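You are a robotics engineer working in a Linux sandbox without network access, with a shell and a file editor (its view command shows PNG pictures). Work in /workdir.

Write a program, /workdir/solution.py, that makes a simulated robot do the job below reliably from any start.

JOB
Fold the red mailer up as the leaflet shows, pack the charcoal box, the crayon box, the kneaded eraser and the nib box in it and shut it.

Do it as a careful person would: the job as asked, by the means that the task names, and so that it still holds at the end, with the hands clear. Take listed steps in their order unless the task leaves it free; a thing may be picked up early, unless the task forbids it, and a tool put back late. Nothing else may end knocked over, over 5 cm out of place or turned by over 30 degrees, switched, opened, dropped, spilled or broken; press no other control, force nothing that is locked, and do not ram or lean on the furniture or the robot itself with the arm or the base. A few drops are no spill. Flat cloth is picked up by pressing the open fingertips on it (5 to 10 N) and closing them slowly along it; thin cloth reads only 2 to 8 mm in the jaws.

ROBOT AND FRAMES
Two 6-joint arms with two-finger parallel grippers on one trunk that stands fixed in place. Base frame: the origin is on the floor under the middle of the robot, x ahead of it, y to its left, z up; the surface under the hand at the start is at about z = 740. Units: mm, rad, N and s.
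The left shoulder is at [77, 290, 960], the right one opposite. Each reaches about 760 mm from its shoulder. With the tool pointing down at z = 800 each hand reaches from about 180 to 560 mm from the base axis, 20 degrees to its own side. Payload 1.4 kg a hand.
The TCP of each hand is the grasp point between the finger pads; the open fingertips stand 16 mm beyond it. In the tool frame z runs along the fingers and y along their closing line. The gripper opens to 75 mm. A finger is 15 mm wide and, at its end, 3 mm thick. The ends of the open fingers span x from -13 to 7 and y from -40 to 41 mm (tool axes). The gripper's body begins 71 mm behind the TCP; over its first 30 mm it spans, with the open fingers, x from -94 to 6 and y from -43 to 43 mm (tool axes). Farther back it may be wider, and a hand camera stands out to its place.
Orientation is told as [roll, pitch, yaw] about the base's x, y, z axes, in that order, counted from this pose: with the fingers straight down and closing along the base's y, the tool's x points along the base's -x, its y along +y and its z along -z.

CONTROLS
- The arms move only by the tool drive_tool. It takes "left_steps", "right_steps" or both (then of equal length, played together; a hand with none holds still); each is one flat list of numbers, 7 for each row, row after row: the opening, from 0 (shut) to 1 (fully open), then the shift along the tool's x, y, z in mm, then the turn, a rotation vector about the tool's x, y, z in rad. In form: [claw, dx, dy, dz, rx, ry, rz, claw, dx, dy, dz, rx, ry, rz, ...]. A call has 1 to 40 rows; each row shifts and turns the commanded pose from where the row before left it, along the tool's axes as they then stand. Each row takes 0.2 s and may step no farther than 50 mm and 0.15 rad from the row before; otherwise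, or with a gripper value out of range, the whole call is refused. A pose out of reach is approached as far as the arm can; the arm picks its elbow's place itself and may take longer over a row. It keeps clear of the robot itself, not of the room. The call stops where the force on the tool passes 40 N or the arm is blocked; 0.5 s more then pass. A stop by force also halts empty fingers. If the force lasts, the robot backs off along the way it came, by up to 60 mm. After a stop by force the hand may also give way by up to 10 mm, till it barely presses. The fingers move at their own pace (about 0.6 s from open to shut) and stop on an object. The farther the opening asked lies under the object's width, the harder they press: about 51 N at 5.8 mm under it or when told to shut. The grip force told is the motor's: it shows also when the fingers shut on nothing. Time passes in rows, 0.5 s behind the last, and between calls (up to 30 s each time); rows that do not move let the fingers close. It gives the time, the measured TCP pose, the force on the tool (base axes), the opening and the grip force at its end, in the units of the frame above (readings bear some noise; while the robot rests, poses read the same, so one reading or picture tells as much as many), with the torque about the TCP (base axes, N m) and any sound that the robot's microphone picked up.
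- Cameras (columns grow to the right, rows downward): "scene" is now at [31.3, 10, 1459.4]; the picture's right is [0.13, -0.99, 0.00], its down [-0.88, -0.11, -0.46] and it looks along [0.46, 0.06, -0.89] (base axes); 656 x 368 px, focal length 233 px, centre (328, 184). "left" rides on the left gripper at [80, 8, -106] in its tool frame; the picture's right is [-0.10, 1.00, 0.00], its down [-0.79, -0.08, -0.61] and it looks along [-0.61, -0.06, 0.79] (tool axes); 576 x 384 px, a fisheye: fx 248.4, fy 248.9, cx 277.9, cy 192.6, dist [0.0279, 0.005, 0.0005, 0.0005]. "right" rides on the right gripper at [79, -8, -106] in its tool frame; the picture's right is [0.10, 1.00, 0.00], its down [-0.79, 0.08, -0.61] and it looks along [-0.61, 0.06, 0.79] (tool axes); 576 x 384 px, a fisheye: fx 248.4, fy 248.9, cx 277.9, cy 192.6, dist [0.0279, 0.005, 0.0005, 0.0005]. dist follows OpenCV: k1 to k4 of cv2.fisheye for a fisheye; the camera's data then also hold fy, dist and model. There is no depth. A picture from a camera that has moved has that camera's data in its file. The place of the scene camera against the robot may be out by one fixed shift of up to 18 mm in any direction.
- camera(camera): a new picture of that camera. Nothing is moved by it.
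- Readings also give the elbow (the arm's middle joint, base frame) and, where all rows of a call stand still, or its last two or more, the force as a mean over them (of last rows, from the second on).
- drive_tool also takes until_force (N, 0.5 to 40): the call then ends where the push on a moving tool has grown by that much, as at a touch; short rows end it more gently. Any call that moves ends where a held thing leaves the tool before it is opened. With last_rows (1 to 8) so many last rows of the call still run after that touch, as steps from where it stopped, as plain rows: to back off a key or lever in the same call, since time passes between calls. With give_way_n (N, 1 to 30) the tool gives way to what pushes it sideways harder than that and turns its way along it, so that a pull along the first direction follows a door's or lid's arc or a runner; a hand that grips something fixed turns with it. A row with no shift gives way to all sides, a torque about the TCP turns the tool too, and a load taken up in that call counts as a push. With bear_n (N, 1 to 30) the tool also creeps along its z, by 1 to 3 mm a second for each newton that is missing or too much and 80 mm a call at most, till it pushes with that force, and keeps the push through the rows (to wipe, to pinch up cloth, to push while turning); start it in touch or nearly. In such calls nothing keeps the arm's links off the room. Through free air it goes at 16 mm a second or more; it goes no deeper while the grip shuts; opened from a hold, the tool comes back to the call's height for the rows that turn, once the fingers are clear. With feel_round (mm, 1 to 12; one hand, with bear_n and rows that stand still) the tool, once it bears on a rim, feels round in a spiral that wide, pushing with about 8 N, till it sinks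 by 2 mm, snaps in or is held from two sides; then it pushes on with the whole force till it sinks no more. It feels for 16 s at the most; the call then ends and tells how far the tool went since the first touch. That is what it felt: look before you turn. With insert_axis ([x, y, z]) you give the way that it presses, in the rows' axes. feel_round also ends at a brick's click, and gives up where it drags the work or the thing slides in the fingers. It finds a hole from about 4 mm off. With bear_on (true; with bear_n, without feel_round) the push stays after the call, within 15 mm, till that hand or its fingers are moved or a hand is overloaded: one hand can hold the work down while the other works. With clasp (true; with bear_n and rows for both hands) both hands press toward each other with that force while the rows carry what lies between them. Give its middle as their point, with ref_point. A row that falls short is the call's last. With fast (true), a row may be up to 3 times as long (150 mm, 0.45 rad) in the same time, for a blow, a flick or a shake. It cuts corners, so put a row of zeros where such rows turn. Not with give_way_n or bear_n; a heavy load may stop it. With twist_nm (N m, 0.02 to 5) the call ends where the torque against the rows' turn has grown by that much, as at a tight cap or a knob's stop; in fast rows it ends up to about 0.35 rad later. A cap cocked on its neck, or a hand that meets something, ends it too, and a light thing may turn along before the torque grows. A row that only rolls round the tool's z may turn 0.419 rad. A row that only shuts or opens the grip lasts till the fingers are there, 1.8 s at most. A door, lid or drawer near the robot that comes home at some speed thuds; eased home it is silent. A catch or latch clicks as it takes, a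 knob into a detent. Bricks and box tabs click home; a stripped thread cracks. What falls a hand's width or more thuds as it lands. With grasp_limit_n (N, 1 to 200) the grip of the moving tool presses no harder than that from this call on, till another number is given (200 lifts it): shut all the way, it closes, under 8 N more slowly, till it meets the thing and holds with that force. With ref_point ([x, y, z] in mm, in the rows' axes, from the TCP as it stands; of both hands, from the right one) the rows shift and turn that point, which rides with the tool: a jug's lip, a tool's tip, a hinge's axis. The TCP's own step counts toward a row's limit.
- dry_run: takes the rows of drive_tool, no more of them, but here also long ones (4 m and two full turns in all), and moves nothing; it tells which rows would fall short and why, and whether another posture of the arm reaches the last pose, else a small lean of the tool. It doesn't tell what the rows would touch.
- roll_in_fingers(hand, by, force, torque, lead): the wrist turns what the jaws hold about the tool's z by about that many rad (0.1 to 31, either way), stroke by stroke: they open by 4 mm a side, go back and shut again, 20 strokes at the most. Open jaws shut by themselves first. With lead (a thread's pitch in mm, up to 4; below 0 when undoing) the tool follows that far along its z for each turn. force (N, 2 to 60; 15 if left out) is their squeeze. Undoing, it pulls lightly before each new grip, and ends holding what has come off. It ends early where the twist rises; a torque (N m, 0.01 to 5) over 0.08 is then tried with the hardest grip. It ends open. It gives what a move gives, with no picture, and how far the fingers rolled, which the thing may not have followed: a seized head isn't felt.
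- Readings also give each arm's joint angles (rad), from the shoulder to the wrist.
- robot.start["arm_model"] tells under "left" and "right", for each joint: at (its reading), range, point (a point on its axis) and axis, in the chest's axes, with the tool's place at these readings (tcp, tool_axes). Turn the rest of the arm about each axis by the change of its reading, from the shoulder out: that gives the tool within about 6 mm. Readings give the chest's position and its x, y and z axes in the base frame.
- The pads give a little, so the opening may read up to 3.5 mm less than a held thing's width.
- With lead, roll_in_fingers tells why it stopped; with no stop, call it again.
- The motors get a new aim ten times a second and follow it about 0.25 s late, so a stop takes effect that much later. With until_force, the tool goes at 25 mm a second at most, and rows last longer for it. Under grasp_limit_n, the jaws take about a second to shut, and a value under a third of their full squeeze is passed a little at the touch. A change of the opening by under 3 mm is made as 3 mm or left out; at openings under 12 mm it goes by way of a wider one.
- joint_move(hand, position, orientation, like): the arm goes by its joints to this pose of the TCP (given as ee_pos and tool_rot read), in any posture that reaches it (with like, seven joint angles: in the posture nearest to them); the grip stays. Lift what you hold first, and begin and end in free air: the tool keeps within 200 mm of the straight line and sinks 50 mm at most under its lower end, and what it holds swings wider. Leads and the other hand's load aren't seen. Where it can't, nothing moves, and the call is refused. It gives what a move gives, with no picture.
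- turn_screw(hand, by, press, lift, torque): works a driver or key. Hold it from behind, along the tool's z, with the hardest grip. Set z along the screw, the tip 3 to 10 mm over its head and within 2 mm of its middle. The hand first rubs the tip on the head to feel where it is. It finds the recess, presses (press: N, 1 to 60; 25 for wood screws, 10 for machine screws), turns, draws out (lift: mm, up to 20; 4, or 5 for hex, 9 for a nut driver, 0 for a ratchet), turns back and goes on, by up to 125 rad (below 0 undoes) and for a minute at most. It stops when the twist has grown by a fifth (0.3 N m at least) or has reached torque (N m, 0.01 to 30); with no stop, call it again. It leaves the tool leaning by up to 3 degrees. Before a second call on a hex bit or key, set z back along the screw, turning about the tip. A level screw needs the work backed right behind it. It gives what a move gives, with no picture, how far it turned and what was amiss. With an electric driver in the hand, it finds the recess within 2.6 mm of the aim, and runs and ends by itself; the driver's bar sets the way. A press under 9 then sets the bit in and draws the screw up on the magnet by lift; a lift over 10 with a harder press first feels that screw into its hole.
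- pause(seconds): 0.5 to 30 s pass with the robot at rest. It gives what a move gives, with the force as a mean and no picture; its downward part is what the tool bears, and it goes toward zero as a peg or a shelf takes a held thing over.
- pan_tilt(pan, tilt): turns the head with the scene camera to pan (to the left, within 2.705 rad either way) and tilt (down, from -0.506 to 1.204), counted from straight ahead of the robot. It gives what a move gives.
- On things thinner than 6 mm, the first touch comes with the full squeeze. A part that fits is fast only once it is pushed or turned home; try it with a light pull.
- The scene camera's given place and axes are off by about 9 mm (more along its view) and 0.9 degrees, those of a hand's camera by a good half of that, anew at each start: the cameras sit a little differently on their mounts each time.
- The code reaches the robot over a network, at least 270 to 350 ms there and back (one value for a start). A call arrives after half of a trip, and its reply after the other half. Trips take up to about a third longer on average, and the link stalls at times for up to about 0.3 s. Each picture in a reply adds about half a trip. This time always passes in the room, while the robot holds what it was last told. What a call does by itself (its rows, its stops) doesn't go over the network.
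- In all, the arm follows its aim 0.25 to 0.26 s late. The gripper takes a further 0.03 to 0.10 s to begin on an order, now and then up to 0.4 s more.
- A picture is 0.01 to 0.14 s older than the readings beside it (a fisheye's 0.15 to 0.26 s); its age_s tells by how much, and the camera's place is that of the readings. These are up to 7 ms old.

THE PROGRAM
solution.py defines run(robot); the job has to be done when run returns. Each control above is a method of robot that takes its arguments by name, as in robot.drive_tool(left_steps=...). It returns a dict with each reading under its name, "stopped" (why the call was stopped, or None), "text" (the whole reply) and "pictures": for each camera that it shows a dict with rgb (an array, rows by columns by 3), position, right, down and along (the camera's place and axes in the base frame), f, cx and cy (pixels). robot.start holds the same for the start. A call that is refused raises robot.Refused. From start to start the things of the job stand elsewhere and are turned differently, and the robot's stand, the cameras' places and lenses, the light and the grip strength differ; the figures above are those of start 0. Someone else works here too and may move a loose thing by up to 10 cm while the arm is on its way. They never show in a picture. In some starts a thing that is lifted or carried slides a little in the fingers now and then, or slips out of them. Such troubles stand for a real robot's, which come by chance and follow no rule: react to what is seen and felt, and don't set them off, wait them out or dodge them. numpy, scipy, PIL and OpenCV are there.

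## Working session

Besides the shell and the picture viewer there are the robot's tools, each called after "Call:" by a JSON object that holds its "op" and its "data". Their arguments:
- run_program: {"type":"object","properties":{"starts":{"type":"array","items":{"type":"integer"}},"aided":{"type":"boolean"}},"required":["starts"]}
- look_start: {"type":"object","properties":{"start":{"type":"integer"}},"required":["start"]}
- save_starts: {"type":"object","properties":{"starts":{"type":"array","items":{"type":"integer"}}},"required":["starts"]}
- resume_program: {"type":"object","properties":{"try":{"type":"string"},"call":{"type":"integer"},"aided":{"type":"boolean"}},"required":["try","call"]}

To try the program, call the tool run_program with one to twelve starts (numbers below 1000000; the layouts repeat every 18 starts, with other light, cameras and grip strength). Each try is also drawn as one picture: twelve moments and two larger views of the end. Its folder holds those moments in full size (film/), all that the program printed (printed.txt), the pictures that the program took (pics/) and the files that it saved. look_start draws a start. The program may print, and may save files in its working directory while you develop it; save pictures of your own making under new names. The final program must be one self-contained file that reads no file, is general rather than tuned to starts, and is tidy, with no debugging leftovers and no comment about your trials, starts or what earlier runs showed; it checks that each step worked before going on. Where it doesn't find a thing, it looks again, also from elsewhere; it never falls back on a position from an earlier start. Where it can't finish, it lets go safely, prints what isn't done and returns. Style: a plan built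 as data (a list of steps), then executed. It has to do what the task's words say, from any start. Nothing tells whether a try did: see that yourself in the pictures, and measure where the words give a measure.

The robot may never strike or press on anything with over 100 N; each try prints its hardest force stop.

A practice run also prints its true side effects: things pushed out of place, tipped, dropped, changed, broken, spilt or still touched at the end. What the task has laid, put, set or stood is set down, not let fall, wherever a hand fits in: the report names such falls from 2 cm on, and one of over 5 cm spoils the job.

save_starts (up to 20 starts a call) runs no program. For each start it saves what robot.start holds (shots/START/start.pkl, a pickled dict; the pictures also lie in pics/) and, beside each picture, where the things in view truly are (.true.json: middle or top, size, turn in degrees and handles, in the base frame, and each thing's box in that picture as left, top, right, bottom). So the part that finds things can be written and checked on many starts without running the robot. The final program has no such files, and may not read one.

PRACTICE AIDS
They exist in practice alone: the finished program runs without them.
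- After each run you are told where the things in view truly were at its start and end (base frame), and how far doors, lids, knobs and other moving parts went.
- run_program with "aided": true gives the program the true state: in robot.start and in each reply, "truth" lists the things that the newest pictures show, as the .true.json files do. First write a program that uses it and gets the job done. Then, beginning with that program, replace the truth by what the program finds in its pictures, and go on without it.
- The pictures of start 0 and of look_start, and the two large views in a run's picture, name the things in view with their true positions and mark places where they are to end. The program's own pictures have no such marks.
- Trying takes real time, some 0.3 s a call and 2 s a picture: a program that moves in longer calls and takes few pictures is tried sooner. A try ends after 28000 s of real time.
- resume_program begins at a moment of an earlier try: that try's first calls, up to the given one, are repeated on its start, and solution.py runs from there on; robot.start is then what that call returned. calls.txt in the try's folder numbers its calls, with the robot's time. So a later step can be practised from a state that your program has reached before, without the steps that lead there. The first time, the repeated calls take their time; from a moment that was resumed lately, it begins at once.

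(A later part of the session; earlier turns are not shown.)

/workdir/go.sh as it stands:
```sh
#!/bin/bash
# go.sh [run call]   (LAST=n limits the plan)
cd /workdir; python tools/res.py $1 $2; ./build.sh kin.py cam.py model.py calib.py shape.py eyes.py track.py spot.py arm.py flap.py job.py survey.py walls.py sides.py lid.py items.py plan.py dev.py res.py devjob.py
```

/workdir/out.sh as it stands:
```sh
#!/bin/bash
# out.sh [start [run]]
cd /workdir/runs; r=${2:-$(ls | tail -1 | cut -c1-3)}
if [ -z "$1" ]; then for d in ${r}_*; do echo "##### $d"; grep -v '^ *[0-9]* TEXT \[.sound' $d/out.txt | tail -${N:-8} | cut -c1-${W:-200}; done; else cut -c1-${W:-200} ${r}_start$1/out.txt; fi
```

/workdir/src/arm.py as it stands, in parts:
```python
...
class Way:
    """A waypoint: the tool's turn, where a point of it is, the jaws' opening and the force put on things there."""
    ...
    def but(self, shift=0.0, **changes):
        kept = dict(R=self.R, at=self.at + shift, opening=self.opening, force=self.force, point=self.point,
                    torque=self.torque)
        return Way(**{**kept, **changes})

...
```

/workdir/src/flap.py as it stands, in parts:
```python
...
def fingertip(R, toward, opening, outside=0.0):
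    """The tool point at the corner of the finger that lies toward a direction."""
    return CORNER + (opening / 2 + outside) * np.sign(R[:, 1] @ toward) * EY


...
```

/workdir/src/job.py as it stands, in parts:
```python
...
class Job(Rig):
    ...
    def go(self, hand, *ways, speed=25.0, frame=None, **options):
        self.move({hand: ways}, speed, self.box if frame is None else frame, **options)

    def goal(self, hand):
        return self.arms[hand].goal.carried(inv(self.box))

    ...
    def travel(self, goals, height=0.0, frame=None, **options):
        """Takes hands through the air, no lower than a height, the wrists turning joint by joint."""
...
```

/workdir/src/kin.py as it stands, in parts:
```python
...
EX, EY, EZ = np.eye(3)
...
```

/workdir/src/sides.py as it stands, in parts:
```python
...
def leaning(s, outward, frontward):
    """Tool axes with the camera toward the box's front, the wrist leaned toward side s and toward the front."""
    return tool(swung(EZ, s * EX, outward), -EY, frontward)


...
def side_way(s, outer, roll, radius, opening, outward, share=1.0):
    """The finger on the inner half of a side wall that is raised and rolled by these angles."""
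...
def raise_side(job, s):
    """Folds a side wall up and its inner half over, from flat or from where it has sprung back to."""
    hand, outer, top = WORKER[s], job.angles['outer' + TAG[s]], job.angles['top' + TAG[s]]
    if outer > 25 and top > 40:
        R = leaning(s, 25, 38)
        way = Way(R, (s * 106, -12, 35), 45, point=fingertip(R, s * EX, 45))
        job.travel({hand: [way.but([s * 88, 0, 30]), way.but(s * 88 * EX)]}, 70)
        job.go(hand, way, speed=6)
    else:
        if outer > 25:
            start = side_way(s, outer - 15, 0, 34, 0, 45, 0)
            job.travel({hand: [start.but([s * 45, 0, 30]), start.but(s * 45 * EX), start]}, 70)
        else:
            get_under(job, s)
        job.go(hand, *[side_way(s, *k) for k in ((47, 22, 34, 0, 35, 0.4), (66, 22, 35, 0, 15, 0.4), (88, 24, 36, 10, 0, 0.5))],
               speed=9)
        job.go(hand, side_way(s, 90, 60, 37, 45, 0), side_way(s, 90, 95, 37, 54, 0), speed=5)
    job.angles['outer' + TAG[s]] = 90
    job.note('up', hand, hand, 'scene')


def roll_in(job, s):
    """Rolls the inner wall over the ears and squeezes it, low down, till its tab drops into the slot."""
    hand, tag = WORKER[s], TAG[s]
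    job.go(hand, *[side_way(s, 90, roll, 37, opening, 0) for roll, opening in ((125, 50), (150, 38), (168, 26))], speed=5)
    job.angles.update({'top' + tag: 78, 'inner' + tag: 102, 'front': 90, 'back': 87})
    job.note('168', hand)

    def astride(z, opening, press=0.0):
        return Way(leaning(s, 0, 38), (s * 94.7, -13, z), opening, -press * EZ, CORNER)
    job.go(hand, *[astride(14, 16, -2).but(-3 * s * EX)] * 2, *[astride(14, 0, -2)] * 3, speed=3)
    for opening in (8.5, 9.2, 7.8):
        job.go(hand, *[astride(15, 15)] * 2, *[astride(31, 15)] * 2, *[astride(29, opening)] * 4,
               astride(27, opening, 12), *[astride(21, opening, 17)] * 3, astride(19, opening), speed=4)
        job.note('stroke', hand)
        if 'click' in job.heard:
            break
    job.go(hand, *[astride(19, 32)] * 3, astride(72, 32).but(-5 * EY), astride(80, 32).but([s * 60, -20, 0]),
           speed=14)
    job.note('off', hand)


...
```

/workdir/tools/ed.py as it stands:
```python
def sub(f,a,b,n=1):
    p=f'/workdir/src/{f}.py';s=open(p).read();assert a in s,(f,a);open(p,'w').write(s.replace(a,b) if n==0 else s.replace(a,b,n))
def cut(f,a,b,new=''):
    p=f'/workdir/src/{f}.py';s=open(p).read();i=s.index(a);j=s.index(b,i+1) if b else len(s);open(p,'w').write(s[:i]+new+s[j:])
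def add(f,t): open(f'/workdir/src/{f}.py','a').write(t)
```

```bash
cd /workdir && W=170 ./out.sh 9 | grep -v "seek" | head -50
```

```text
 328 look q 0.89 moved [0 0 0]  | true [ 1 -4  0]  
== 328 roll the left wall in t=863
 331 square l off [-1  7  1] F [ 0 -1 -1] w 0.0 | true [ 1 -4  0] z 1 tilt 1 
 337 look q 0.89 moved [0 0 0] {'back': 82} | true [ 2 -4  0]  
 339 up l off [-5  0  0] F [ 2  1 -3] w 44.7 | true [ 2 -4  0]  {'inner L': 75, 'top L': 42, 'outer L': 70}
 342 168 l off [17  2 22] F [ -1   9 -17] w 29.9 | true [ 3 -2  0]  {'inner L': 123, 'top L': 53, 'outer L': 91, 'front ear L': 90}
 345 stroke l off [ 1 -8 -7] F [-1  0  3] w 9.1 | true [ 3 -3  0]  {'inner L': 119, 'top L': 60}
 349 TEXT ['stopped in row 26 (left hand): the held thing left the tool; the commanded ']
 349 stroke l off [ 0 -9 -4] F [-1  1  1] w 9.1 | true [ 3 -3  0]  
 351 stroke l off [ 1 -2  8] F [ 1  5 -7] w 8.3 | true [ 3 -3  0]  
 353 off l off [ 0  0 -2] F [ 0 -1  2] w 32.5 | true [ 3 -3  0]  {'inner L': 72, 'top L': 27, 'outer L': 41, 'back ear L': 84, 'front ear L': 85}
 357 look q 0.87 moved [0 1 0] {'back': 82, 'outer L': 41, 'top L': 51, 'inner L': 51} | true [ 3 -4  0]  
== 357 roll the left wall in t=932
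 360 square l off [0 9 2] F [ 0 -2  0] w 0.0 | true [ 3 -4  0] z 2 tilt 1 
 366 look q 0.87 moved [1 0 0] {'back': 82} | true [ 2 -4  0]  
 368 up l off [-4  3 -2] F [ 0 -1  1] w 45.5 | true [ 2 -4  0]  {'inner L': 83, 'top L': 35, 'outer L': 72, 'front ear L': 88}
 371 168 l off [19  6 22] F [ -2   7 -14] w 33.3 | true [ 2 -1 -2]  {'inner L': 121, 'top L': -1, 'outer L': 91, 'back ear L': 118, 'front ear L': 118}
 374 stroke l off [ 1 -3 -8] F [-1 -3  5] w 9.1 | true [ 2 -2 -1]  {'top L': 60, 'back ear L': 90, 'front ear L': 90}
 377 TEXT ['stopped in row 27 (left hand): the held thing left the tool; the commanded ']
 377 stroke l off [0 0 0] F [ 0 -1  2] w 9.4 | true [ 2 -2 -1]  
 379 stroke l off [ 1 -5 -6] F [-1 -1  3] w 8.8 | true [ 2 -2 -1]  
 381 off l off [-1 -2 -1] F [ 0  1 -1] w 32.0 | true [ 2 -2 -1]  {'inner L': 74, 'top L': 29, 'outer L': 52, 'back ear L': 84, 'front ear L': 86}
 385 look q 0.89 moved [ 0  2 -1] {'back': 82, 'outer L': 52, 'top L': 57, 'inner L': 57} | true [ 3 -4  0]  
== 385 roll the left wall in t=1001
 388 square l off [0 7 3] F [ 0 -1  0] w 0.0 | true [ 3 -5  0] z 2 tilt 1 {'back ear L': 88}
 394 look q 0.90 moved [1 0 0] {'back': 82} | true [ 2 -4  0]  
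 396 up l off [-6  2 -1] F [ 1  0 -1] w 44.7 | true [ 2 -3  0]  {'inner L': 84, 'top L': 34, 'outer L': 70}
 400 TEXT ['stopped in row 12 (left hand): the held thing left the tool; the commanded ']
 400 168 l off [0 0 0] F [-1 -2  4] w 24.7 | true [ 0 -1  0]  {'inner L': 121, 'top L': 44, 'outer L': 90, 'front ear L': 90}
 403 stroke l off [-1 -8 -4] F [0 1 0] w 9.1 | true [ 1 -1  0]  {'top L': 59}
 406 TEXT ['stopped in row 27 (left hand): the held thing left the tool; the commanded ']
 406 stroke l off [0 0 0] F [ 0 -1  2] w 9.4 | true [ 0 -2  0]  
 408 stroke l off [-4 -3 -5] F [0 0 2] w 8.8 | true [ 0 -2  0]  
 410 off l off [ 0 -1 -1] F [0 0 0] w 32.0 | true [ 0 -2  0]  {'inner L': 74, 'top L': 29, 'outer L': 52, 'back ear L': 84, 'front ear L': 86}
 414 look q 0.89 moved [-2  2  0] {'back': 81, 'outer L': 52, 'top L': 54, 'inner L': 54} | true [ 2 -4  0]  
== 414 roll the left wall in t=1072
 417 square l off [0 8 2] F [ 0 -2  0] w 0.0 | true [ 2 -4  0] z 2 tilt 1 {'back ear L': 88}
 423 look q 0.89 moved [0 0 0] {'back': 81} | true [ 2 -4  0]  
 425 up l off [-5  3  0] F [ 1 -1  0] w 45.5 | true [ 2 -4  0]  {'inner L': 83, 'top L': 34, 'outer L': 70, 'back ear L': 97}
 428 168 l off [16 18 30] F [ -1   7 -16] w 27.3 | true [ 4 -1 -1]  {'inner L': 112, 'top L': 4, 'outer L': 90, 'back ear L': 133, 'front ear L': 90, 'wing L': -4}
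 431 stroke l off [ 9 30 36] F [  2   5 -11] w 8.1 | true [ 7  1 -2]  {'inner L': 94, 'top L': 27, 'outer L': 61, 'back ear L': 85, 'wing L': -1}
 433 stroke l off [13 35 36] F [ 1  2 -9] w 9.9 | true [ 7  1 -2]  
 435 stroke l off [ 4 30 35] F [  2   4 -11] w 7.5 | true [ 7  1 -2]  
 437 off l off [ 0 -1 -2] F [0 0 0] w 32.5 | true [ 7  1 -2]  {'inner L': 74, 'top L': 18, 'outer L': 46, 'front ear L': 86}
 441 look q 0.88 moved [ 5  5 -2] {'back': 81, 'outer L': 46, 'top L': 45, 'inner L': 45, 'wing L': 0} | true [ 2 -3  0]  
FAILED roll the left wall in
cpu 12
```

```bash
cd /workdir && python - <<'E'
import sys;sys.path.insert(0,'tools')
from ed import *
cut('sides','        R = leaning(s, 25, 38)','    else:\n        if outer > 25','''        job.travel({hand: [outside(190, 45, 62).but(30 * EZ), outside(190, 45, 62)]}, 70)
        job.go(hand, outside(110, 45, 62), *[outside(99, *k, 4) for k in ((45, 62), (20, 46), (0, 41))], speed=6)
''')
sub('sides','''    if outer > 25 and top > 40:''','''
    def outside(x, outward, opening, push=0.0):
        R = leaning(s, outward, 38 - outward / 3)
        return Way(R, (s * x, -12, 35), opening, -s * push * EX, fingertip(R, s * EX, opening))
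    if outer > 25 and top > 40:''')
sub('sides','''side_way(s, 90, 60, 37, 45, 0), side_way(s, 90, 95, 37, 54, 0), speed=5)''','''*[side_way(s, 90, roll, 37, opening, 0) for roll, opening in ((60, 45), (95, 54), (125, 50))], speed=5)''')
sub('sides','''*[side_way(s, 90, roll, 37, opening, 0) for roll, opening in ((125, 50), (150, 38), (168, 26))]''','''side_way(s, 90, 150, 37, min(38, job.goal(hand).opening - 9), 0), side_way(s, 90, 168, 37, 26, 0)''')
E
./go.sh;  python tools/check.py 16 2>&1 | grep -v " card \| LID \|park:\|stand_aside" | cut -c1-200
```

```text
93 turn_round:1335/let_go:1220/play:747 ['right'] arms 99 upper upper stand 20 cam low 57 f-2 room 0.27 far -327
95 fold_ear:1389/hold_front:1356/carry:1320/pinch:1226/play:747 ['left'] arms 99 upper upper stand 16 cyl low 56 f-2 room 0.43 far -242
96 fold_ear:1389/hold_front:1356/carry:1320/pinch:1227/play:747 ['left'] arms 99 upper upper stand 9 cyl low 37 f-2 room 0.77 far -342
110 fold_ear:1389/hold_front:1352/release_front:1370/play:747 ['left'] arms 99 upper upper stand 31 body low 87 f-2 room 0.04 far -364
ok 259 calls 858 s
```

Call:
{"op": "run_program", "data": {"starts": [3,4,8,9,13,16], "aided": true}}

```text
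start 3: the program ran to its end; ended at 1227 s after 483 calls; force stops 0; side effects: none; picture: runs/087_start3/film.png
truly, at the start (base frame, mm): red mailer middle [354.0, -79.0, 741.0], turned -129.0 degrees; charcoal box middle [334.0, 308.0, 748.0], turned 150.0 degrees; red mailer inside top [358.0, -82.0, 743.0], turned -129.0 degrees; crayon box middle [348.0, -361.0, 748.0], turned 146.0 degrees; kneaded eraser middle [543.0, 112.0, 748.0], turned -139.0 degrees; nib box middle [482.0, -359.0, 748.0], turned 24.0 degrees; red mailer right back ear middle [341.0, -219.0, 741.0], turned to 0.0 degrees (shut 90.0, open 0.0); red mailer right wall top middle [258.0, -200.0, 741.0], turned to -0.0 degrees (shut 90.0, open 0.0); red mailer right outer wall middle [277.0, -177.0, 741.0], turned to -0.0 degrees (shut 90.0, open 0.0); red mailer right inner wall middle [240.0, -223.0, 741.0], turned to -0.0 degrees (shut 90.0, open 0.0); red mailer right lid wing middle [410.0, -259.0, 741.0], turned to 0.0 degrees (shut 90.0, open 0.0); red mailer right front ear middle [221.0, -123.0, 741.0], turned to -0.0 degrees (shut 90.0, open 0.0); red mailer back wall middle [416.0, -128.0, 741.0], turned to -0.0 degrees (shut 90.0, open 0.0); red mailer lid middle [475.0, -175.0, 741.0], turned to -0.0 degrees (shut 90.0, open 0.0); red mailer front wall middle [294.0, -31.0, 741.0], turned to 0.0 degrees (shut 90.0, open 0.0); red mailer left front ear middle [368.0, 60.0, 741.0], turned to -0.0 degrees (shut 90.0, open 0.0)
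truly, at the end (base frame, mm): red mailer right wall top middle [405.0, -102.0, 794.0], turned to 94.4 degrees (shut 90.0, open 0.0); red mailer left wall top middle [412.0, 88.0, 794.0], turned to 93.8 degrees (shut 90.0, open 0.0); red mailer right outer wall middle [405.0, -106.0, 768.0], turned to 89.5 degrees (shut 90.0, open 0.0); red mailer right inner wall middle [405.0, -98.0, 768.0], turned to 84.8 degrees (shut 90.0, open 0.0); red mailer right lid wing middle [406.0, -92.0, 773.0], turned to 95.1 degrees (shut 90.0, open 0.0); red mailer left outer wall middle [413.0, 91.0, 768.0], turned to 89.5 degrees (shut 90.0, open 0.0); red mailer left inner wall middle [412.0, 84.0, 768.0], turned to 85.4 degrees (shut 90.0, open 0.0); red mailer left lid wing middle [413.0, 78.0, 773.0], turned to 95.7 degrees (shut 90.0, open 0.0); red mailer lid middle [409.0, -7.0, 792.0], turned to 91.3 degrees (shut 90.0, open 0.0); red mailer front wall middle [357.0, -5.0, 768.0], turned to 89.2 degrees (shut 90.0, open 0.0); red mailer tuck flap middle [360.0, -5.0, 767.0], turned to 88.3 degrees (shut 90.0, open 0.0); red mailer back wall middle [460.0, -9.0, 768.0], turned to 91.3 degrees (shut 90.0, open 0.0); straight arm middle [439.0, -671.0, 747.0], turned -84.0 degrees
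truly, parts that move: red mailer right back ear turns from 90 (shut) to 0 (open) degrees: 0 at the start, -27.9 to 143.6 on the way, 89.4 at the end; red mailer right wall top turns from 90 (shut) to 0 (open) degrees: -0 at the start, -0 to 99.3 on the way, 94.4 at the end; red mailer right outer wall turns from 90 (shut) to 0 (open) degrees: -0 at the start, -0 to 90.4 on the way, 89.5 at the end; red mailer right inner wall turns from 90 (shut) to 0 (open) degrees: -0 at the start, -0 to 110.9 on the way, 84.8 at the end; red mailer right lid wing turns from 90 (shut) to 0 (open) degrees: 0 at the start, 0 to 162.7 on the way, 95.1 at the end; red mailer right front ear turns from 90 (shut) to 0 (open) degrees: -0 at the start, -0 to 154.6 on the way, 89.4 at the end; red mailer back wall turns from 90 (shut) to 0 (open) degrees: -0 at the start, -0 to 146.7 on the way, 91.3 at the end; red mailer lid turns from 90 (shut) to 0 (open) degrees: -0 at the start, -65 to 91.4 on the way, 91.3 at the end

start 4: the program ran to its end; ended at 1419 s after 577 calls; force stops 0; side effects: none; picture: runs/087_start4/film.png
truly, at the start (base frame, mm): red mailer middle [486.0, -78.0, 741.0], turned 139.0 degrees; charcoal box middle [588.0, 147.0, 748.0], turned -32.0 degrees; red mailer inside top [484.0, -81.0, 743.0], turned 139.0 degrees; crayon box middle [408.0, -434.0, 748.0], turned -154.0 degrees; kneaded eraser middle [657.0, 52.0, 748.0], turned -87.0 degrees; nib box middle [548.0, -340.0, 748.0], turned 42.0 degrees; red mailer tuck flap middle [339.0, -250.0, 741.0], turned to -0.0 degrees (shut 90.0, open 0.0); red mailer lid middle [386.0, -195.0, 741.0], turned to -0.0 degrees (shut 90.0, open 0.0); red mailer right lid wing middle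 [305.0, -127.0, 741.0], turned to 0.0 degrees (shut 90.0, open 0.0); red mailer left lid wing middle [466.0, -265.0, 741.0], turned to 0.0 degrees (shut 90.0, open 0.0); red mailer back wall middle [436.0, -137.0, 741.0], turned to -0.0 degrees (shut 90.0, open 0.0); red mailer right back ear middle [347.0, -60.0, 741.0], turned to 0.0 degrees (shut 90.0, open 0.0); red mailer left back ear middle [526.0, -212.0, 741.0], turned to 0.0 degrees (shut 90.0, open 0.0); red mailer right outer wall middle [391.0, 4.0, 741.0], turned to -0.0 degrees (shut 90.0, open 0.0); red mailer right wall top middle [369.0, 23.0, 741.0], turned to -0.0 degrees (shut 90.0, open 0.0); red mailer left outer wall middle [581.0, -159.0, 741.0], turned to -0.0 degrees (shut 90.0, open 0.0)
truly, at the end (base frame, mm): red mailer right wall top middle [402.0, -94.0, 794.0], turned to 94.7 degrees (shut 90.0, open 0.0); red mailer left wall top middle [413.0, 96.0, 794.0], turned to 94.5 degrees (shut 90.0, open 0.0); red mailer right outer wall middle [402.0, -97.0, 768.0], turned to 89.5 degrees (shut 90.0, open 0.0); red mailer right inner wall middle [402.0, -90.0, 768.0], turned to 84.5 degrees (shut 90.0, open 0.0); red mailer right lid wing middle [403.0, -86.0, 773.0], turned to 90.3 degrees (shut 90.0, open 0.0); red mailer left outer wall middle [413.0, 99.0, 768.0], turned to 89.5 degrees (shut 90.0, open 0.0); red mailer left inner wall middle [413.0, 92.0, 768.0], turned to 84.7 degrees (shut 90.0, open 0.0); red mailer left lid wing middle [413.0, 86.0, 773.0], turned to 94.1 degrees (shut 90.0, open 0.0); red mailer lid middle [408.0, 1.0, 792.0], turned to 91.4 degrees (shut 90.0, open 0.0); red mailer front wall middle [356.0, 4.0, 768.0], turned to 89.3 degrees (shut 90.0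, open 0.0); red mailer tuck flap middle [359.0, 4.0, 767.0], turned to 88.1 degrees (shut 90.0, open 0.0); red mailer back wall middle [458.0, -2.0, 768.0], turned to 91.2 degrees (shut 90.0, open 0.0)
truly, parts that move: red mailer tuck flap turns from 90 (shut) to 0 (open) degrees: -0 at the start, -24.4 to 138.1 on the way, 88.1 at the end; red mailer lid turns from 90 (shut) to 0 (open) degrees: -0 at the start, -59.9 to 91.5 on the way, 91.4 at the end; red mailer right lid wing turns from 90 (shut) to 0 (open) degrees: 0 at the start, 0 to 154.8 on the way, 90.3 at the end; red mailer left lid wing turns from 90 (shut) to 0 (open) degrees: 0 at the start, 0 to 161 on the way, 94.1 at the end; red mailer back wall turns from 90 (shut) to 0 (open) degrees: -0 at the start, -0.1 to 146.6 on the way, 91.2 at the end; red mailer right back ear turns from 90 (shut) to 0 (open) degrees: 0 at the start, -27.9 to 139.6 on the way, 89.4 at the end; red mailer left back ear turns from 90 (shut) to 0 (open) degrees: 0 at the start, -27.9 to 140.8 on the way, 89.4 at the end; red mailer right outer wall turns from 90 (shut) to 0 (open) degrees: -0 at the start, -0 to 90.5 on the way, 89.5 at the end

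start 8: the program ran to its end; ended at 1197 s after 481 calls; force stops 0; side effects: none; picture: runs/087_start8/film.png
truly, at the start (base frame, mm): red mailer middle [409.0, 67.0, 741.0], turned 111.0 degrees; charcoal box middle [368.0, 353.0, 748.0], turned 37.0 degrees; red mailer inside top [405.0, 65.0, 743.0], turned 111.0 degrees; crayon box middle [407.0, -269.0, 748.0], turned 60.0 degrees; kneaded eraser middle [481.0, 293.0, 748.0], turned 76.0 degrees; nib box middle [485.0, -312.0, 748.0], turned -100.0 degrees; red mailer left lid wing middle [302.0, -88.0, 741.0], turned to 0.0 degrees (shut 90.0, open 0.0); red mailer right inner wall middle [343.0, 239.0, 741.0], turned to 0.0 degrees (shut 90.0, open 0.0); red mailer right wall top middle [353.0, 211.0, 741.0], turned to 0.0 degrees (shut 90.0, open 0.0); red mailer right outer wall middle [364.0, 184.0, 741.0], turned to -0.0 degrees (shut 90.0, open 0.0); red mailer left back ear middle [379.0, -70.0, 741.0], turned to 0.0 degrees (shut 90.0, open 0.0); red mailer right back ear middle [295.0, 149.0, 741.0], turned to 0.0 degrees (shut 90.0, open 0.0); red mailer right front ear middle [438.0, 204.0, 741.0], turned to -0.0 degrees (shut 90.0, open 0.0); red mailer lid middle [264.0, 12.0, 741.0], turned to -0.0 degrees (shut 90.0, open 0.0); red mailer left outer wall middle [453.0, -50.0, 741.0], turned to -0.0 degrees (shut 90.0, open 0.0); red mailer left wall top middle [464.0, -78.0, 741.0], turned to -0.0 degrees (shut 90.0, open 0.0)
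truly, at the end (base frame, mm): red mailer right wall top middle [414.0, -91.0, 794.0], turned to 94.7 degrees (shut 90.0, open 0.0); red mailer left wall top middle [422.0, 99.0, 794.0], turned to 93.9 degrees (shut 90.0, open 0.0); red mailer right outer wall middle [413.0, -94.0, 768.0], turned to 89.5 degrees (shut 90.0, open 0.0); red mailer left outer wall middle [422.0, 102.0, 768.0], turned to 89.5 degrees (shut 90.0, open 0.0); red mailer right inner wall middle [414.0, -87.0, 768.0], turned to 84.5 degrees (shut 90.0, open 0.0); red mailer right lid wing middle [415.0, -82.0, 773.0], turned to 93.9 degrees (shut 90.0, open 0.0); red mailer left inner wall middle [422.0, 95.0, 768.0], turned to 85.3 degrees (shut 90.0, open 0.0); red mailer left lid wing middle [422.0, 89.0, 773.0], turned to 94.9 degrees (shut 90.0, open 0.0); red mailer lid middle [418.0, 4.0, 792.0], turned to 91.4 degrees (shut 90.0, open 0.0); red mailer front wall middle [366.0, 6.0, 768.0], turned to 89.3 degrees (shut 90.0, open 0.0); red mailer tuck flap middle [369.0, 6.0, 767.0], turned to 88.1 degrees (shut 90.0, open 0.0); red mailer back wall middle [469.0, 2.0, 768.0], turned to 91.2 degrees (shut 90.0, open 0.0); straight arm middle [489.0, -671.0, 747.0], turned -84.0 degrees
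truly, parts that move: red mailer left lid wing turns from 90 (shut) to 0 (open) degrees: 0 at the start, 0 to 162.4 on the way, 94.9 at the end; red mailer right inner wall turns from 90 (shut) to 0 (open) degrees: 0 at the start, 0 to 111.4 on the way, 84.5 at the end; red mailer right wall top turns from 90 (shut) to 0 (open) degrees: 0 at the start, 0 to 95 on the way, 94.7 at the end; red mailer right outer wall turns from 90 (shut) to 0 (open) degrees: -0 at the start, -0 to 90.5 on the way, 89.5 at the end; red mailer left back ear turns from 90 (shut) to 0 (open) degrees: 0 at the start, -27.9 to 142.4 on the way, 89.4 at the end; red mailer right back ear turns from 90 (shut) to 0 (open) degrees: 0 at the start, -27.9 to 141.2 on the way, 89.4 at the end; red mailer right front ear turns from 90 (shut) to 0 (open) degrees: -0 at the start, -0 to 144.8 on the way, 89.4 at the end; red mailer lid turns from 90 (shut) to 0 (open) degrees: -0 at the start, -63 to 91.5 on the way, 91.4 at the end

start 9: the program ran to its end; ended at 513 s after 201 calls; force stops 0; side effects: none; picture: runs/087_start9/film.png
truly, at the start (base frame, mm): red mailer middle [460.0, 33.0, 741.0], turned -61.0 degrees; charcoal box middle [580.0, 281.0, 748.0], turned 8.0 degrees; red mailer inside top [463.0, 35.0, 743.0], turned -61.0 degrees; crayon box middle [564.0, -234.0, 748.0], turned 174.0 degrees; kneaded eraser middle [702.0, 268.0, 748.0], turned -73.0 degrees; nib box middle [554.0, -408.0, 748.0], turned -143.0 degrees; red mailer left inner wall middle [371.0, 194.0, 741.0], turned to -0.0 degrees (shut 90.0, open 0.0); red mailer left wall top middle [385.0, 168.0, 741.0], turned to -0.0 degrees (shut 90.0, open 0.0); red mailer left outer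 wall middle [399.0, 142.0, 741.0], turned to -0.0 degrees (shut 90.0, open 0.0); red mailer left front ear middle [336.0, 98.0, 741.0], turned to -0.0 degrees (shut 90.0, open 0.0); red mailer right front ear middle [450.0, -107.0, 741.0], turned to -0.0 degrees (shut 90.0, open 0.0); red mailer left back ear middle [470.0, 173.0, 741.0], turned to 0.0 degrees (shut 90.0, open 0.0); red mailer front wall middle [392.0, -5.0, 741.0], turned to 0.0 degrees (shut 90.0, open 0.0); red mailer right outer wall middle [520.0, -76.0, 741.0], turned to -0.0 degrees (shut 90.0, open 0.0); red mailer right wall top middle [535.0, -103.0, 741.0], turned to -0.0 degrees (shut 90.0, open 0.0); red mailer left lid wing middle [544.0, 201.0, 741.0], turned to 0.0 degrees (shut 90.0, open 0.0)
truly, at the end (base frame, mm): red mailer middle [532.0, -55.0, 742.0], turned 20.0 degrees; charcoal box middle [580.0, 281.0, 748.0], turned 8.0 degrees; red mailer inside top [531.0, -51.0, 743.0], turned 20.0 degrees; crayon box middle [623.0, -294.0, 748.0], turned -150.0 degrees; kneaded eraser middle [479.0, 304.0, 748.0], turned 179.0 degrees; nib box middle [554.0, -408.0, 748.0], turned -143.0 degrees; red mailer left front ear middle [448.0, -166.0, 743.0], turned to 0.4 degrees (shut 90.0, open 0.0); red mailer tuck flap middle [457.0, 155.0, 755.0], turned to 36.3 degrees (shut 90.0, open 0.0); red mailer left inner wall middle [359.0, -116.0, 743.0], turned to -0.0 degrees (shut 90.0, open 0.0); red mailer left wall top middle [387.0, -107.0, 743.0], turned to -0.0 degrees (shut 90.0, open 0.0); red mailer left outer wall middle [415.0, -97.0, 742.0], turned to 0.6 degrees (shut 90.0, open 0.0); red mailer lid middle [480.0, 91.0, 742.0], turned to 0.1 degrees (shut 90.0, open 0.0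); red mailer left lid wing middle [380.0, 56.0, 742.0], turned to 0.5 degrees (shut 90.0, open 0.0); red mailer front wall middle [558.0, -128.0, 743.0], turned to 4.4 degrees (shut 90.0, open 0.0); red mailer left back ear middle [396.0, -22.0, 742.0], turned to 0.5 degrees (shut 90.0, open 0.0); red mailer right lid wing middle [580.0, 127.0, 742.0], turned to 0.0 degrees (shut 90.0, open 0.0)
truly, parts that move: red mailer left inner wall turns from 90 (shut) to 0 (open) degrees: -0 at the start, -0 to -0 on the way, -0 at the end; red mailer left wall top turns from 90 (shut) to 0 (open) degrees: -0 at the start, -0 to -0 on the way, -0 at the end; red mailer left outer wall turns from 90 (shut) to 0 (open) degrees: -0 at the start, -0 to 0.7 on the way, 0.6 at the end; red mailer left front ear turns from 90 (shut) to 0 (open) degrees: -0 at the start, -0 to 0.4 on the way, 0.4 at the end; red mailer right front ear turns from 90 (shut) to 0 (open) degrees: -0 at the start, -0 to 67.9 on the way, 35.6 at the end; red mailer left back ear turns from 90 (shut) to 0 (open) degrees: 0 at the start, 0 to 0.6 on the way, 0.5 at the end; red mailer front wall turns from 90 (shut) to 0 (open) degrees: 0 at the start, -1 to 4.4 on the way, 4.4 at the end; red mailer right outer wall turns from 90 (shut) to 0 (open) degrees: -0 at the start, -0 to 0.3 on the way, 0.3 at the end

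start 13: the program ran to its end; ended at 1226 s after 461 calls; force stops 2, the hardest at 40 N; side effects: none; picture: runs/087_start13/film.png
truly, at the start (base frame, mm): red mailer middle [410.0, -9.0, 741.0], turned -172.0 degrees; charcoal box middle [511.0, 220.0, 748.0], turned -67.0 degrees; red mailer inside top [411.0, -13.0, 743.0], turned -172.0 degrees; crayon box middle [605.0, -222.0, 748.0], turned 176.0 degrees; kneaded eraser middle [362.0, 239.0, 748.0], turned -34.0 degrees; nib box middle [453.0, -325.0, 748.0], turned -81.0 degrees; red mailer right back ear middle [305.0, -102.0, 741.0], turned to 0.0 degrees (shut 90.0, open 0.0); red mailer right lid wing middle [327.0, -178.0, 741.0], turned to 0.0 degrees (shut 90.0, open 0.0); red mailer right outer wall middle [286.0, -27.0, 741.0], turned to -0.0 degrees (shut 90.0, open 0.0); red mailer right wall top middle [257.0, -31.0, 741.0], turned to -0.0 degrees (shut 90.0, open 0.0); red mailer front wall middle [399.0, 68.0, 741.0], turned to 0.0 degrees (shut 90.0, open 0.0); red mailer right inner wall middle [228.0, -35.0, 741.0], turned to -0.0 degrees (shut 90.0, open 0.0); red mailer back wall middle [421.0, -87.0, 741.0], turned to -0.0 degrees (shut 90.0, open 0.0); red mailer lid middle [432.0, -162.0, 741.0], turned to -0.0 degrees (shut 90.0, open 0.0); red mailer right front ear middle [283.0, 50.0, 741.0], turned to -0.0 degrees (shut 90.0, open 0.0); red mailer tuck flap middle [442.0, -234.0, 741.0], turned to -0.0 degrees (shut 90.0, open 0.0)
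truly, at the end (base frame, mm): red mailer middle [430.0, 8.0, 741.0], turned -85.0 degrees; charcoal box middle [511.0, 220.0, 748.0], turned -67.0 degrees; red mailer inside top [434.0, 9.0, 743.0], turned -85.0 degrees; crayon box middle [599.0, -281.0, 748.0], turned -150.0 degrees; kneaded eraser middle [381.0, 304.0, 748.0], turned 1.0 degrees; nib box middle [460.0, -360.0, 748.0], turned 31.0 degrees; red mailer left wall top middle [419.0, 139.0, 787.0], turned to 35.0 degrees (shut 90.0, open 0.0); red mailer left inner wall middle [421.0, 116.0, 799.0], turned to 71.5 degrees (shut 90.0, open 0.0); red mailer right inner wall middle [445.0, -175.0, 742.0], turned to -0.0 degrees (shut 90.0, open 0.0); red mailer left front ear middle [374.0, 101.0, 775.0], turned to 84.6 degrees (shut 90.0, open 0.0); red mailer left lid wing middle [476.0, 110.0, 847.0], turned to 58.6 degrees (shut 90.0, open 0.0); red mailer left outer wall middle [420.0, 123.0, 762.0], turned to 51.8 degrees (shut 90.0, open 0.0); red mailer right wall top middle [443.0, -146.0, 742.0], turned to -0.0 degrees (shut 90.0, open 0.0); red mailer right front ear middle [390.0, -92.0, 775.0], turned to 85.9 degrees (shut 90.0, open 0.0); red mailer left back ear middle [454.0, 109.0, 769.0], turned to 81.1 degrees (shut 90.0, open 0.0); red mailer right outer wall middle [440.0, -116.0, 742.0], turned to 0.6 degrees (shut 90.0, open 0.0)
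truly, parts that move: red mailer right back ear turns from 90 (shut) to 0 (open) degrees: 0 at the start, -53.3 to 142.7 on the way, 81.3 at the end; red mailer right lid wing turns from 90 (shut) to 0 (open) degrees: 0 at the start, 0 to 0.3 on the way, 0.3 at the end; red mailer right outer wall turns from 90 (shut) to 0 (open) degrees: -0 at the start, -0 to 7 on the way, 0.6 at the end; red mailer right wall top turns from 90 (shut) to 0 (open) degrees: -0 at the start, -0 to 0.1 on the way, -0 at the end; red mailer front wall turns from 90 (shut) to 0 (open) degrees: 0 at the start, 0 to 94.9 on the way, 54.1 at the end; red mailer right inner wall turns from 90 (shut) to 0 (open) degrees: -0 at the start, -0 to -0 on the way, -0 at the end; red mailer back wall turns from 90 (shut) to 0 (open) degrees: -0 at the start, -0.8 to 153.3 on the way, 82.8 at the end; red mailer lid turns from 90 (shut) to 0 (open) degrees: -0 at the start, -21.3 to 5.9 on the way, -7 at the end

start 16: the program ran to its end; ended at 1320 s after 526 calls; force stops 0; side effects: none; picture: runs/087_start16/film.png
truly, at the start (base frame, mm): red mailer middle [329.0, -65.0, 741.0], turned -67.0 degrees; charcoal box middle [449.0, 250.0, 748.0], turned 47.0 degrees; red mailer inside top [333.0, -64.0, 743.0], turned -67.0 degrees; crayon box middle [503.0, -308.0, 748.0], turned 82.0 degrees; kneaded eraser middle [566.0, 144.0, 748.0], turned -131.0 degrees; nib box middle [347.0, -343.0, 748.0], turned 138.0 degrees; red mailer right front ear middle [305.0, -203.0, 741.0], turned to -0.0 degrees (shut 90.0, open 0.0); red mailer front wall middle [258.0, -96.0, 741.0], turned to 0.0 degrees (shut 90.0, open 0.0); red mailer right outer wall middle [378.0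, -180.0, 741.0], turned to -0.0 degrees (shut 90.0, open 0.0); red mailer right wall top middle [390.0, -208.0, 741.0], turned to -0.0 degrees (shut 90.0, open 0.0); red mailer right inner wall middle [402.0, -234.0, 741.0], turned to 0.0 degrees (shut 90.0, open 0.0); red mailer right back ear middle [446.0, -143.0, 741.0], turned to 0.0 degrees (shut 90.0, open 0.0); red mailer back wall middle [401.0, -35.0, 741.0], turned to -0.0 degrees (shut 90.0, open 0.0); red mailer left front ear middle [213.0, 12.0, 741.0], turned to -0.0 degrees (shut 90.0, open 0.0); red mailer left outer wall middle [280.0, 50.0, 741.0], turned to -0.0 degrees (shut 90.0, open 0.0); red mailer right lid wing middle [514.0, -102.0, 741.0], turned to 0.0 degrees (shut 90.0, open 0.0)
truly, at the end (base frame, mm): kneaded eraser middle [449.0, 107.0, 748.0], turned 178.0 degrees; red mailer right wall top middle [400.0, -105.0, 794.0], turned to 94.2 degrees (shut 90.0, open 0.0); red mailer left wall top middle [422.0, 84.0, 795.0], turned to 89.7 degrees (shut 90.0, open 0.0); red mailer right outer wall middle [400.0, -108.0, 768.0], turned to 89.5 degrees (shut 90.0, open 0.0); red mailer right inner wall middle [401.0, -101.0, 768.0], turned to 85.0 degrees (shut 90.0, open 0.0); red mailer right lid wing middle [402.0, -96.0, 773.0], turned to 91.8 degrees (shut 90.0, open 0.0); red mailer left outer wall middle [423.0, 88.0, 768.0], turned to 89.5 degrees (shut 90.0, open 0.0); red mailer left inner wall middle [422.0, 81.0, 769.0], turned to 89.5 degrees (shut 90.0, open 0.0); red mailer left lid wing middle [422.0, 76.0, 773.0], turned to 92.2 degrees (shut 90.0, open 0.0); red mailer lid middle [412.0, -10.0, 792.0], turned to 91.4 degrees (shut 90.0, open 0.0); red mailer front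 wall middle [360.0, -4.0, 768.0], turned to 89.3 degrees (shut 90.0, open 0.0); red mailer tuck flap middle [363.0, -4.0, 767.0], turned to 88.1 degrees (shut 90.0, open 0.0); red mailer back wall middle [462.0, -16.0, 768.0], turned to 91.2 degrees (shut 90.0, open 0.0); straight arm middle [439.0, -671.0, 747.0], turned -84.0 degrees
truly, parts that move: red mailer right front ear turns from 90 (shut) to 0 (open) degrees: -0 at the start, -0 to 153.6 on the way, 89.4 at the end; red mailer front wall turns from 90 (shut) to 0 (open) degrees: 0 at the start, -0.1 to 94.7 on the way, 89.3 at the end; red mailer right outer wall turns from 90 (shut) to 0 (open) degrees: -0 at the start, -0 to 90.5 on the way, 89.5 at the end; red mailer right wall top turns from 90 (shut) to 0 (open) degrees: -0 at the start, -0 to 94.4 on the way, 94.2 at the end; red mailer right inner wall turns from 90 (shut) to 0 (open) degrees: 0 at the start, 0 to 111 on the way, 85 at the end; red mailer right back ear turns from 90 (shut) to 0 (open) degrees: 0 at the start, -26.4 to 142.5 on the way, 89.4 at the end; red mailer back wall turns from 90 (shut) to 0 (open) degrees: -0 at the start, -0 to 145.7 on the way, 91.2 at the end; red mailer left front ear turns from 90 (shut) to 0 (open) degrees: -0 at the start, -0 to 147.8 on the way, 89.4 at the end
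```

```bash
cd /workdir; rm -rf src_1130; cp -r src src_1130; for s in 3 4 8 16; do echo "#### $s"; grep "^==\|^[a-zA-Z]\|ERR" runs/087_start$s/out.txt | sed 's/ t=.*//;s/look.*ERR/ERR/;s/|.*//' | awk '{k=$0; sub(/^== [0-9]+ /,"",k); if (k==p || $1!="==") print $0; p=k}' | grep -v "slide the mailer round$\|make room$" | cut -c1-100; done; echo "### 16"; grep -A8 "pack the kneaded" runs/087_start16/out.txt | cut -c1-150; echo "### 9"; tail -22 runs/087_start9/out.txt | cut -c1-150
```

```text
#### 3
 329 ERR top R -37 
 342 ERR lid +5 
 483 ERR tuck -7 
DONE
cpu 129
#### 4
== 200 lift the front wall's edge
== 293 fold the right back ear in
 398 ERR top R -37 
pack the charcoal box: the charcoal box is not where it was
DONE
cpu 182
#### 8
 189 ERR wing L +4 
== 198 turn the front wall to the robot
 321 ERR top R -40 
 481 ERR lid -7 
DONE
cpu 104
#### 16
 335 ERR top R -28 
 526 ERR tuck -4 
DONE
cpu 134
### 16
== 390 pack the kneaded eraser t=1047
 398 look q 0.87 moved [0 0 0] {'front': 91} | true [-1 -2  0]  {'wing L': 96}
    seek kneaded eraser ['s', 'l', 'r'] 1.02 [548.  153.    0.9] err [ 6. -5.  4.]
    seek kneaded eraser ['l'] 0.0 [409.   14.   -3.1] err [202. -22. -48.]
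    seek kneaded eraser ['s'] -0.0 [610.   23.    1.3] err [ 65. 126.  22.]
 414 look q 0.85 moved [122 -28  15] {'lid': -29, 'wing L': 90} | true [-1  0  0]  {'wing L': 92, 'lid': -30}
== 414 pack the nib box t=1097
 423 look q 0.86 moved [ 2 -1  0]  | true [ 0 -1  0]  
 429 look q 0.87 moved [ 1 -2 -1] {'front': 91} | true [ 0 -2  0] z 1 tilt 1 
### 9
== 142 lift the front wall's edge t=372
 145 closed r off [ 1  2 -1] F [ -1   8 -21] w 62.9 | true [ 0 -2  0]  
 147 pry r off [ 1  0 -4] F [ -1   7 -20] w 47.8 | true [-1  0 -1]  
 153 look q 0.92 moved [0 3 0] {'front': 4} | true [-1 -2  0]  
== 153 lift the front wall's edge t=398
 156 closed r off [2 3 1] F [ -1   8 -21] w 61.6 | true [-1 -3  0]  
 158 pry r off [-1  5 -3] F [  0   6 -21] w 47.3 | true [-4  4  0]  {'front': 4}
 164 look q 0.92 moved [-2  4  0] {'front': 7} | true [-1  0  0]  
== 164 lift the front wall's edge t=425
 167 closed r off [-23 -18   7] F [  5   7 -30] w 48.4 | true [-1  1  0] z 3 tilt 3 
 169 pry r off [19  8  6] F [ -1   7 -21] w 48.6 | true [29 32  7]  
 175 look q 0.93 moved [30 31  7] {'front': 7} | true [-1  1  0]  
== 175 lift the front wall's edge t=451
 178 closed r off [-27 -22   8] F [  5   7 -30] w 48.9 | true [-1  5 -1] z 3 tilt 3 
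 180 pry r off [ 7 -8  6] F [ -1   8 -22] w 48.9 | true [13 13  1]  
 186 look q 0.94 moved [16 13  2] {'front': 7} | true [-1  0  0]  
== 186 lift the front wall's edge t=480
lift the front wall's edge: it lies out of reach
    ['lift_edge:1236', 'best_grip:1231', 'easiest:876']
 195 look q 0.93 moved [0 1 0] {'front': 5} | true [ 0 -1  0]  
FAILED lift the front wall's edge
cpu 83
```

```bash
cd /workdir && cat src/items.py src/spot.py
```

```text
SLOTS = {'kneaded eraser': -60.0, 'nib box': 63.0, 'charcoal box': -17.0, 'crayon box': 25.0}
ITEM_SQUEEZE, PACK_LEAN = 8.0, 39.0
PADS = np.array([2.0, 0.0, 11.0])


def footprint(name, margin=0.0):
    x, y = np.array(ITEMS[name]) / 2 + margin
    return block((-x, 0, x), (-y, 0, y), [0])


def gap_to(name, place, points):
    """How far the nearest of some points is from an item."""
    half = np.r_[ITEMS[name], ITEM_HEIGHT] / 2
    return np.linalg.norm(np.maximum(np.abs(apply(inv(place), points) - half * EZ) - half, 0), axis=-1).min()


def grasps(job, name, place, leans, stretch=False):
    """Ways to hold an item, in its own axes, as (merit, hand, way); with stretch, also awkward ones."""
    length, width = ITEMS[name]
    sides = [(s * EX, width, length) for s in (-1, 1)] + [(s * EY, length, width) for s in (-1, 1) if stretch]
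    for hand, (camera, span, depth), lean, near in product(HANDS, sides, leans, (0, 1) if stretch else (0,)):
        way = Way(tool(EZ, camera, lean), 9.5 * EZ + near * (depth / 2 - 7) * camera, min(75.0, span + 22), point=PADS)
        tips = apply(place @ way.pose, TIP + block((-8, 8), (-way.opening / 2 - 3, way.opening / 2 + 3), [0]))
        if span < 72 and all(gap_to(other, at, tips) > 3 for other, at in job.items.items() if other != name):
            room = min(ease(hand, place @ way.but(z * EZ).pose) for z in (0, 35))
            yield min(room, 0.1 if span > 60 or near or lean > 48 else 0.4 if span > width else 0.5), hand, way


def packable(job, name, place):
    return max((room for room, _, _ in grasps(job, name, place, [PACK_LEAN])), default=-1.0)


def in_the_way(job, name, place, margin):
    """Whether an item there lies where the blank will sweep or the hands will work."""
    corners = apply(place, footprint(name, margin))
    middles = np.array([apply(box, MIDDLE) for box in slide(job.box, job.sideways())])
    return (np.linalg.norm(corners[:, None] - middles, axis=2).min() < 228
            or ((corners[:, 0] < middles[-1, 0] + 45) & (np.abs(corners[:, 1] + 35) < 305)).any())


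def parking_spot(job, name, hand, way):
    options, start = [], job.items[name][:3, 3]
    for x, y in product(np.arange(job.near + 60, job.far - 60, 20), np.arange(-400, job.leftmost + 1, 20)):
        for yaw in np.radians([0, -30 * np.sign(y)]) if y * SIDE[hand] > 200 else ():
            spot = on_table(x, y, yaw + np.pi * (way.R[0, 0] > 0.5))
            if in_the_way(job, name, spot, 10) or any(gap_to(other, at, apply(spot, footprint(name))) < 35
                                                      for other, at in job.items.items() if other != name):
                continue
            room = min(ease(hand, spot @ way.pose), packable(job, name, spot), 0.35)
            options.append((room - np.linalg.norm(spot[:3, 3] - start) / 3000, spot))
    return easiest(options)


def seek(job, name, views, reach=np.inf):
    """Notes where views show an item best, within reach of its last place; tells whether they do."""
    last = job.items[name][:2, 3] if name in job.items else np.zeros(2)
    low, high = np.maximum(last - reach, (190, -460)), np.minimum(last + reach, (job.far - 5, 460))
    merit, place = max((spot_item(view, name, low, high) for view in views), key=lambda match: match[0],
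                       default=(0.0, BENCH))
    job.tell_seek(name, views, merit, place)
    if merit > 0.6:
        job.items[name] = place
    return merit > 0.6


def find(job, name):
    """Finds an item near its last place, else anywhere, else from other points of view."""
    if seek(job, name, job.views, 130 if name in job.items else np.inf):
        return
    if not any(seek(job, name, views) for views in job.outlooks()):
        raise Trouble('the %s is not to be seen' % name)


def find_items(job):
    for name in ITEMS:
        find(job, name)
    job.leftmost = max(345.0, *[place[1, 3] for place in job.items.values()])


def pick(job, name, hand, way):
    """Takes an item off the table, after a look at it from just above."""
    was = job.items[name]
    job.travel({hand: [way.but(45 * EZ, opening=75)] * 2}, job.clear_height(), was)
    if not seek(job, name, [job.view(hand)], 130):
        seek(job, name, [job.view('scene')], 130)
    moved = inv(was) @ job.items[name]
    if np.linalg.norm(moved[:3, 3]) > 20 or abs(moved[0, 0]) < 0.95:
        raise Trouble('the %s is not where it was' % name)
    place = job.items[name] = job.items[name] @ pose(turn(np.pi * EZ * (moved[0, 0] < 0)))
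    job.go(hand, way.but(22 * EZ), way, way, speed=10, frame=place)
    job.go(hand, *[way.but(opening=0)] * 6, frame=place, grasp_limit_n=ITEM_SQUEEZE)
    job.go(hand, way.but(22 * EZ, opening=0), speed=15, frame=place)


def holds(job, hand):
    return job.arms[hand].width > 18


def set_down(job, hand, way, place, spare, away):
    job.go(hand, way.but(6 * EZ, opening=0), way.but(-EZ, opening=0), way.but(-EZ, opening=0), speed=6, frame=place)
    opened = way.but(opening=job.arms[hand].width + spare)
    job.go(hand, opened, opened, opened.but(0.25 * away), opened.but(away), speed=15, frame=place, grasp_limit_n=200)


def misplaced(job):
    return [name for name, at in job.items.items() if in_the_way(job, name, at, 0) or packable(job, name, at) < 0.2]


def park(job):
    """Moves one item to where it is out of the way and handy to pack."""
    for name in misplaced(job):
        find(job, name)
    name, hand, way = easiest([(merit * (1 - abs(way.R[2, 0] + 0.5) / 10), (name, hand, way)) for name in misplaced(job)
                               for merit, hand, way in grasps(job, name, job.items[name], (0, 20, 35, 45, 51), True)], 0.0)
    spot = parking_spot(job, name, hand, way)
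    pick(job, name, hand, way)
    if holds(job, hand):
        job.travel({hand: [way.but(22 * EZ, opening=0)]}, 0, spot)
    if holds(job, hand):
        job.items[name] = spot
        set_down(job, hand, way, spot, 22, 50 * EZ)
    job.look()
    find(job, name)


def pack(job, name):
    """Carries an item over the front wall, in under the lid's flap, and sets it down in its place in the row."""
    set_straight(job)
    find(job, name)
    hand, way = easiest((merit, (hand, way)) for merit, hand, way in grasps(job, name, job.items[name], [PACK_LEAN]))
    x, held = SLOTS[name], way.but(opening=0)

    def place(y, z, pitch=0.0, x=x):
        R = turn(-0.004 * SLOTS[name] * EY) @ turn(np.radians(pitch) * EX) @ turn(-np.sign(way.R[0, 0]) * np.pi / 2 * EZ)
        return pose(R, (x, y, CARD + z + 0.06 * abs(SLOTS[name])))
    pick(job, name, hand, way)
    if holds(job, hand):
        job.travel({hand: [held.carried(place(-30, 25, x=-165 * SIDE[hand]))]})
    if holds(job, hand):
        job.go(hand, held.carried(place(-30, 66, 8, -150 * SIDE[hand])), held.carried(place(-25, 66, 8)))
        if holds(job, hand):
            job.go(hand, *[held.carried(place(*at)) for at in ((-2, 64, 8), (0, 35, 8), (3, 15, 4))], speed=12)
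        if holds(job, hand):
            set_down(job, hand, way, job.box @ place(4, 0), 5, 20 * EZ)
            job.packed.add(name)
            job.items[name] = job.box @ place(4, 0)
        free = way.but(opening=job.goal(hand).opening)
        job.go(hand, *[free.carried(place(*at)) for at in ((-12, 35, 6), (-30, 66, 8), (-30, 66, 8, -150 * SIDE[hand]))])
    job.look()
ITEMS = {'kneaded eraser': (42.0, 32.0), 'nib box': (52.0, 26.0), 'charcoal box': (82.0, 32.0),
         'crayon box': (70.0, 30.0)}
ITEM_HEIGHT = 16.0
CONTRAST = {'kneaded eraser': 0.5, 'nib box': 0.35, 'charcoal box': 0.9, 'crayon box': 0.4}
PRINT = {'label': (0.46, -0.26, 0.10), 'brand': (0.24, 0.20, 0.38), 'above': (0.5, 0.14, 0.5), 'below': (0.5, -0.5, -0.3)}


def tint(name, rgb):
    """How much each pixel has of an item's colour, from 0 to 1."""
    r, g, b = np.moveaxis(rgb / (rgb.sum(-1, keepdims=True) + 30), -1, 0)
    share = {'kneaded eraser': np.minimum(b - r, 1.5 * (b - g)) / 0.08 - 0.6,
             'nib box': np.minimum(g - r, g - b) / 0.05 - 0.5,
             'crayon box': np.minimum(r - g, g - b) / 0.04 - 0.8,
             'charcoal box': 2.4 - np.ptp([r, g, b], axis=0) / 0.04}[name]
    return np.clip(share, 0, 1)


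def match_item(view, name, xs, ys, yaws, base=0.0):
    """The best match, on a grid of places, of an item's top with its white label: its merit and its pose."""
    step = xs[1] - xs[0]
    n = int(ITEMS[name][0] * 0.65 / step) + 1
    grid = table_grid(*[v[0] + step * np.arange(-n, len(v) + n) for v in (xs, ys)], base + ITEM_HEIGHT)
    rgb = view.at(view.rgb, grid)
    layers, options = np.dstack([np.log(rgb.min(2) + 25), tint(name, rgb), view.at(view.clear, grid)]), []
    for yaw in yaws:
        means = []
        for half, low, high in PRINT.values():
            corners = (block((-half, half), (low, high), [0])[[0, 1, 3, 2]] * (*ITEMS[name], 0)) @ turn(yaw * EZ).T
            patch = cv2.fillConvexPoly(np.zeros((8 * n + 4, 8 * n + 4), np.float32),
                                       (corners[:, 1::-1] * 4 / step + 4 * n + 1.5).round().astype(np.int32), 1)
            patch = cv2.resize(patch, None, fx=0.25, fy=0.25, interpolation=cv2.INTER_AREA)
            means.append(cv2.filter2D(layers, -1, patch / patch.sum())[n:-n, n:-n])
        (label, brand, above, below), colour, clear = np.moveaxis(means, -1, 0)
        contrast = label - np.maximum(above, below) + 0.5 * (brand - above)
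        merit = contrast / CONTRAST[name] * colour[2:].min(0) * (clear.min(0) > 0.97)
        i, j = np.unravel_index(merit.argmax(), merit.shape)
        options.append((merit[i, j], xs[i], ys[j], yaw))
    return max(options)[0], on_table(*max(options)[1:]) @ pose(None, base * EZ)


def spot_item(view, name, low, high, base=0.0):
    """An item's merit and pose within an area of the table."""
    _, rough = match_item(view, name, *[np.arange(a, b, 3.0) for a, b in zip(low, high)], np.radians(range(0, 360, 10)), base)
    x, y, yaw = place_of(rough)
    near, turns = np.arange(-9.0, 9.1), np.radians(np.arange(-12, 13, 2))
    return match_item(view, name, x + near, y + near, yaw + np.r_[turns, turns + np.pi], base)
```

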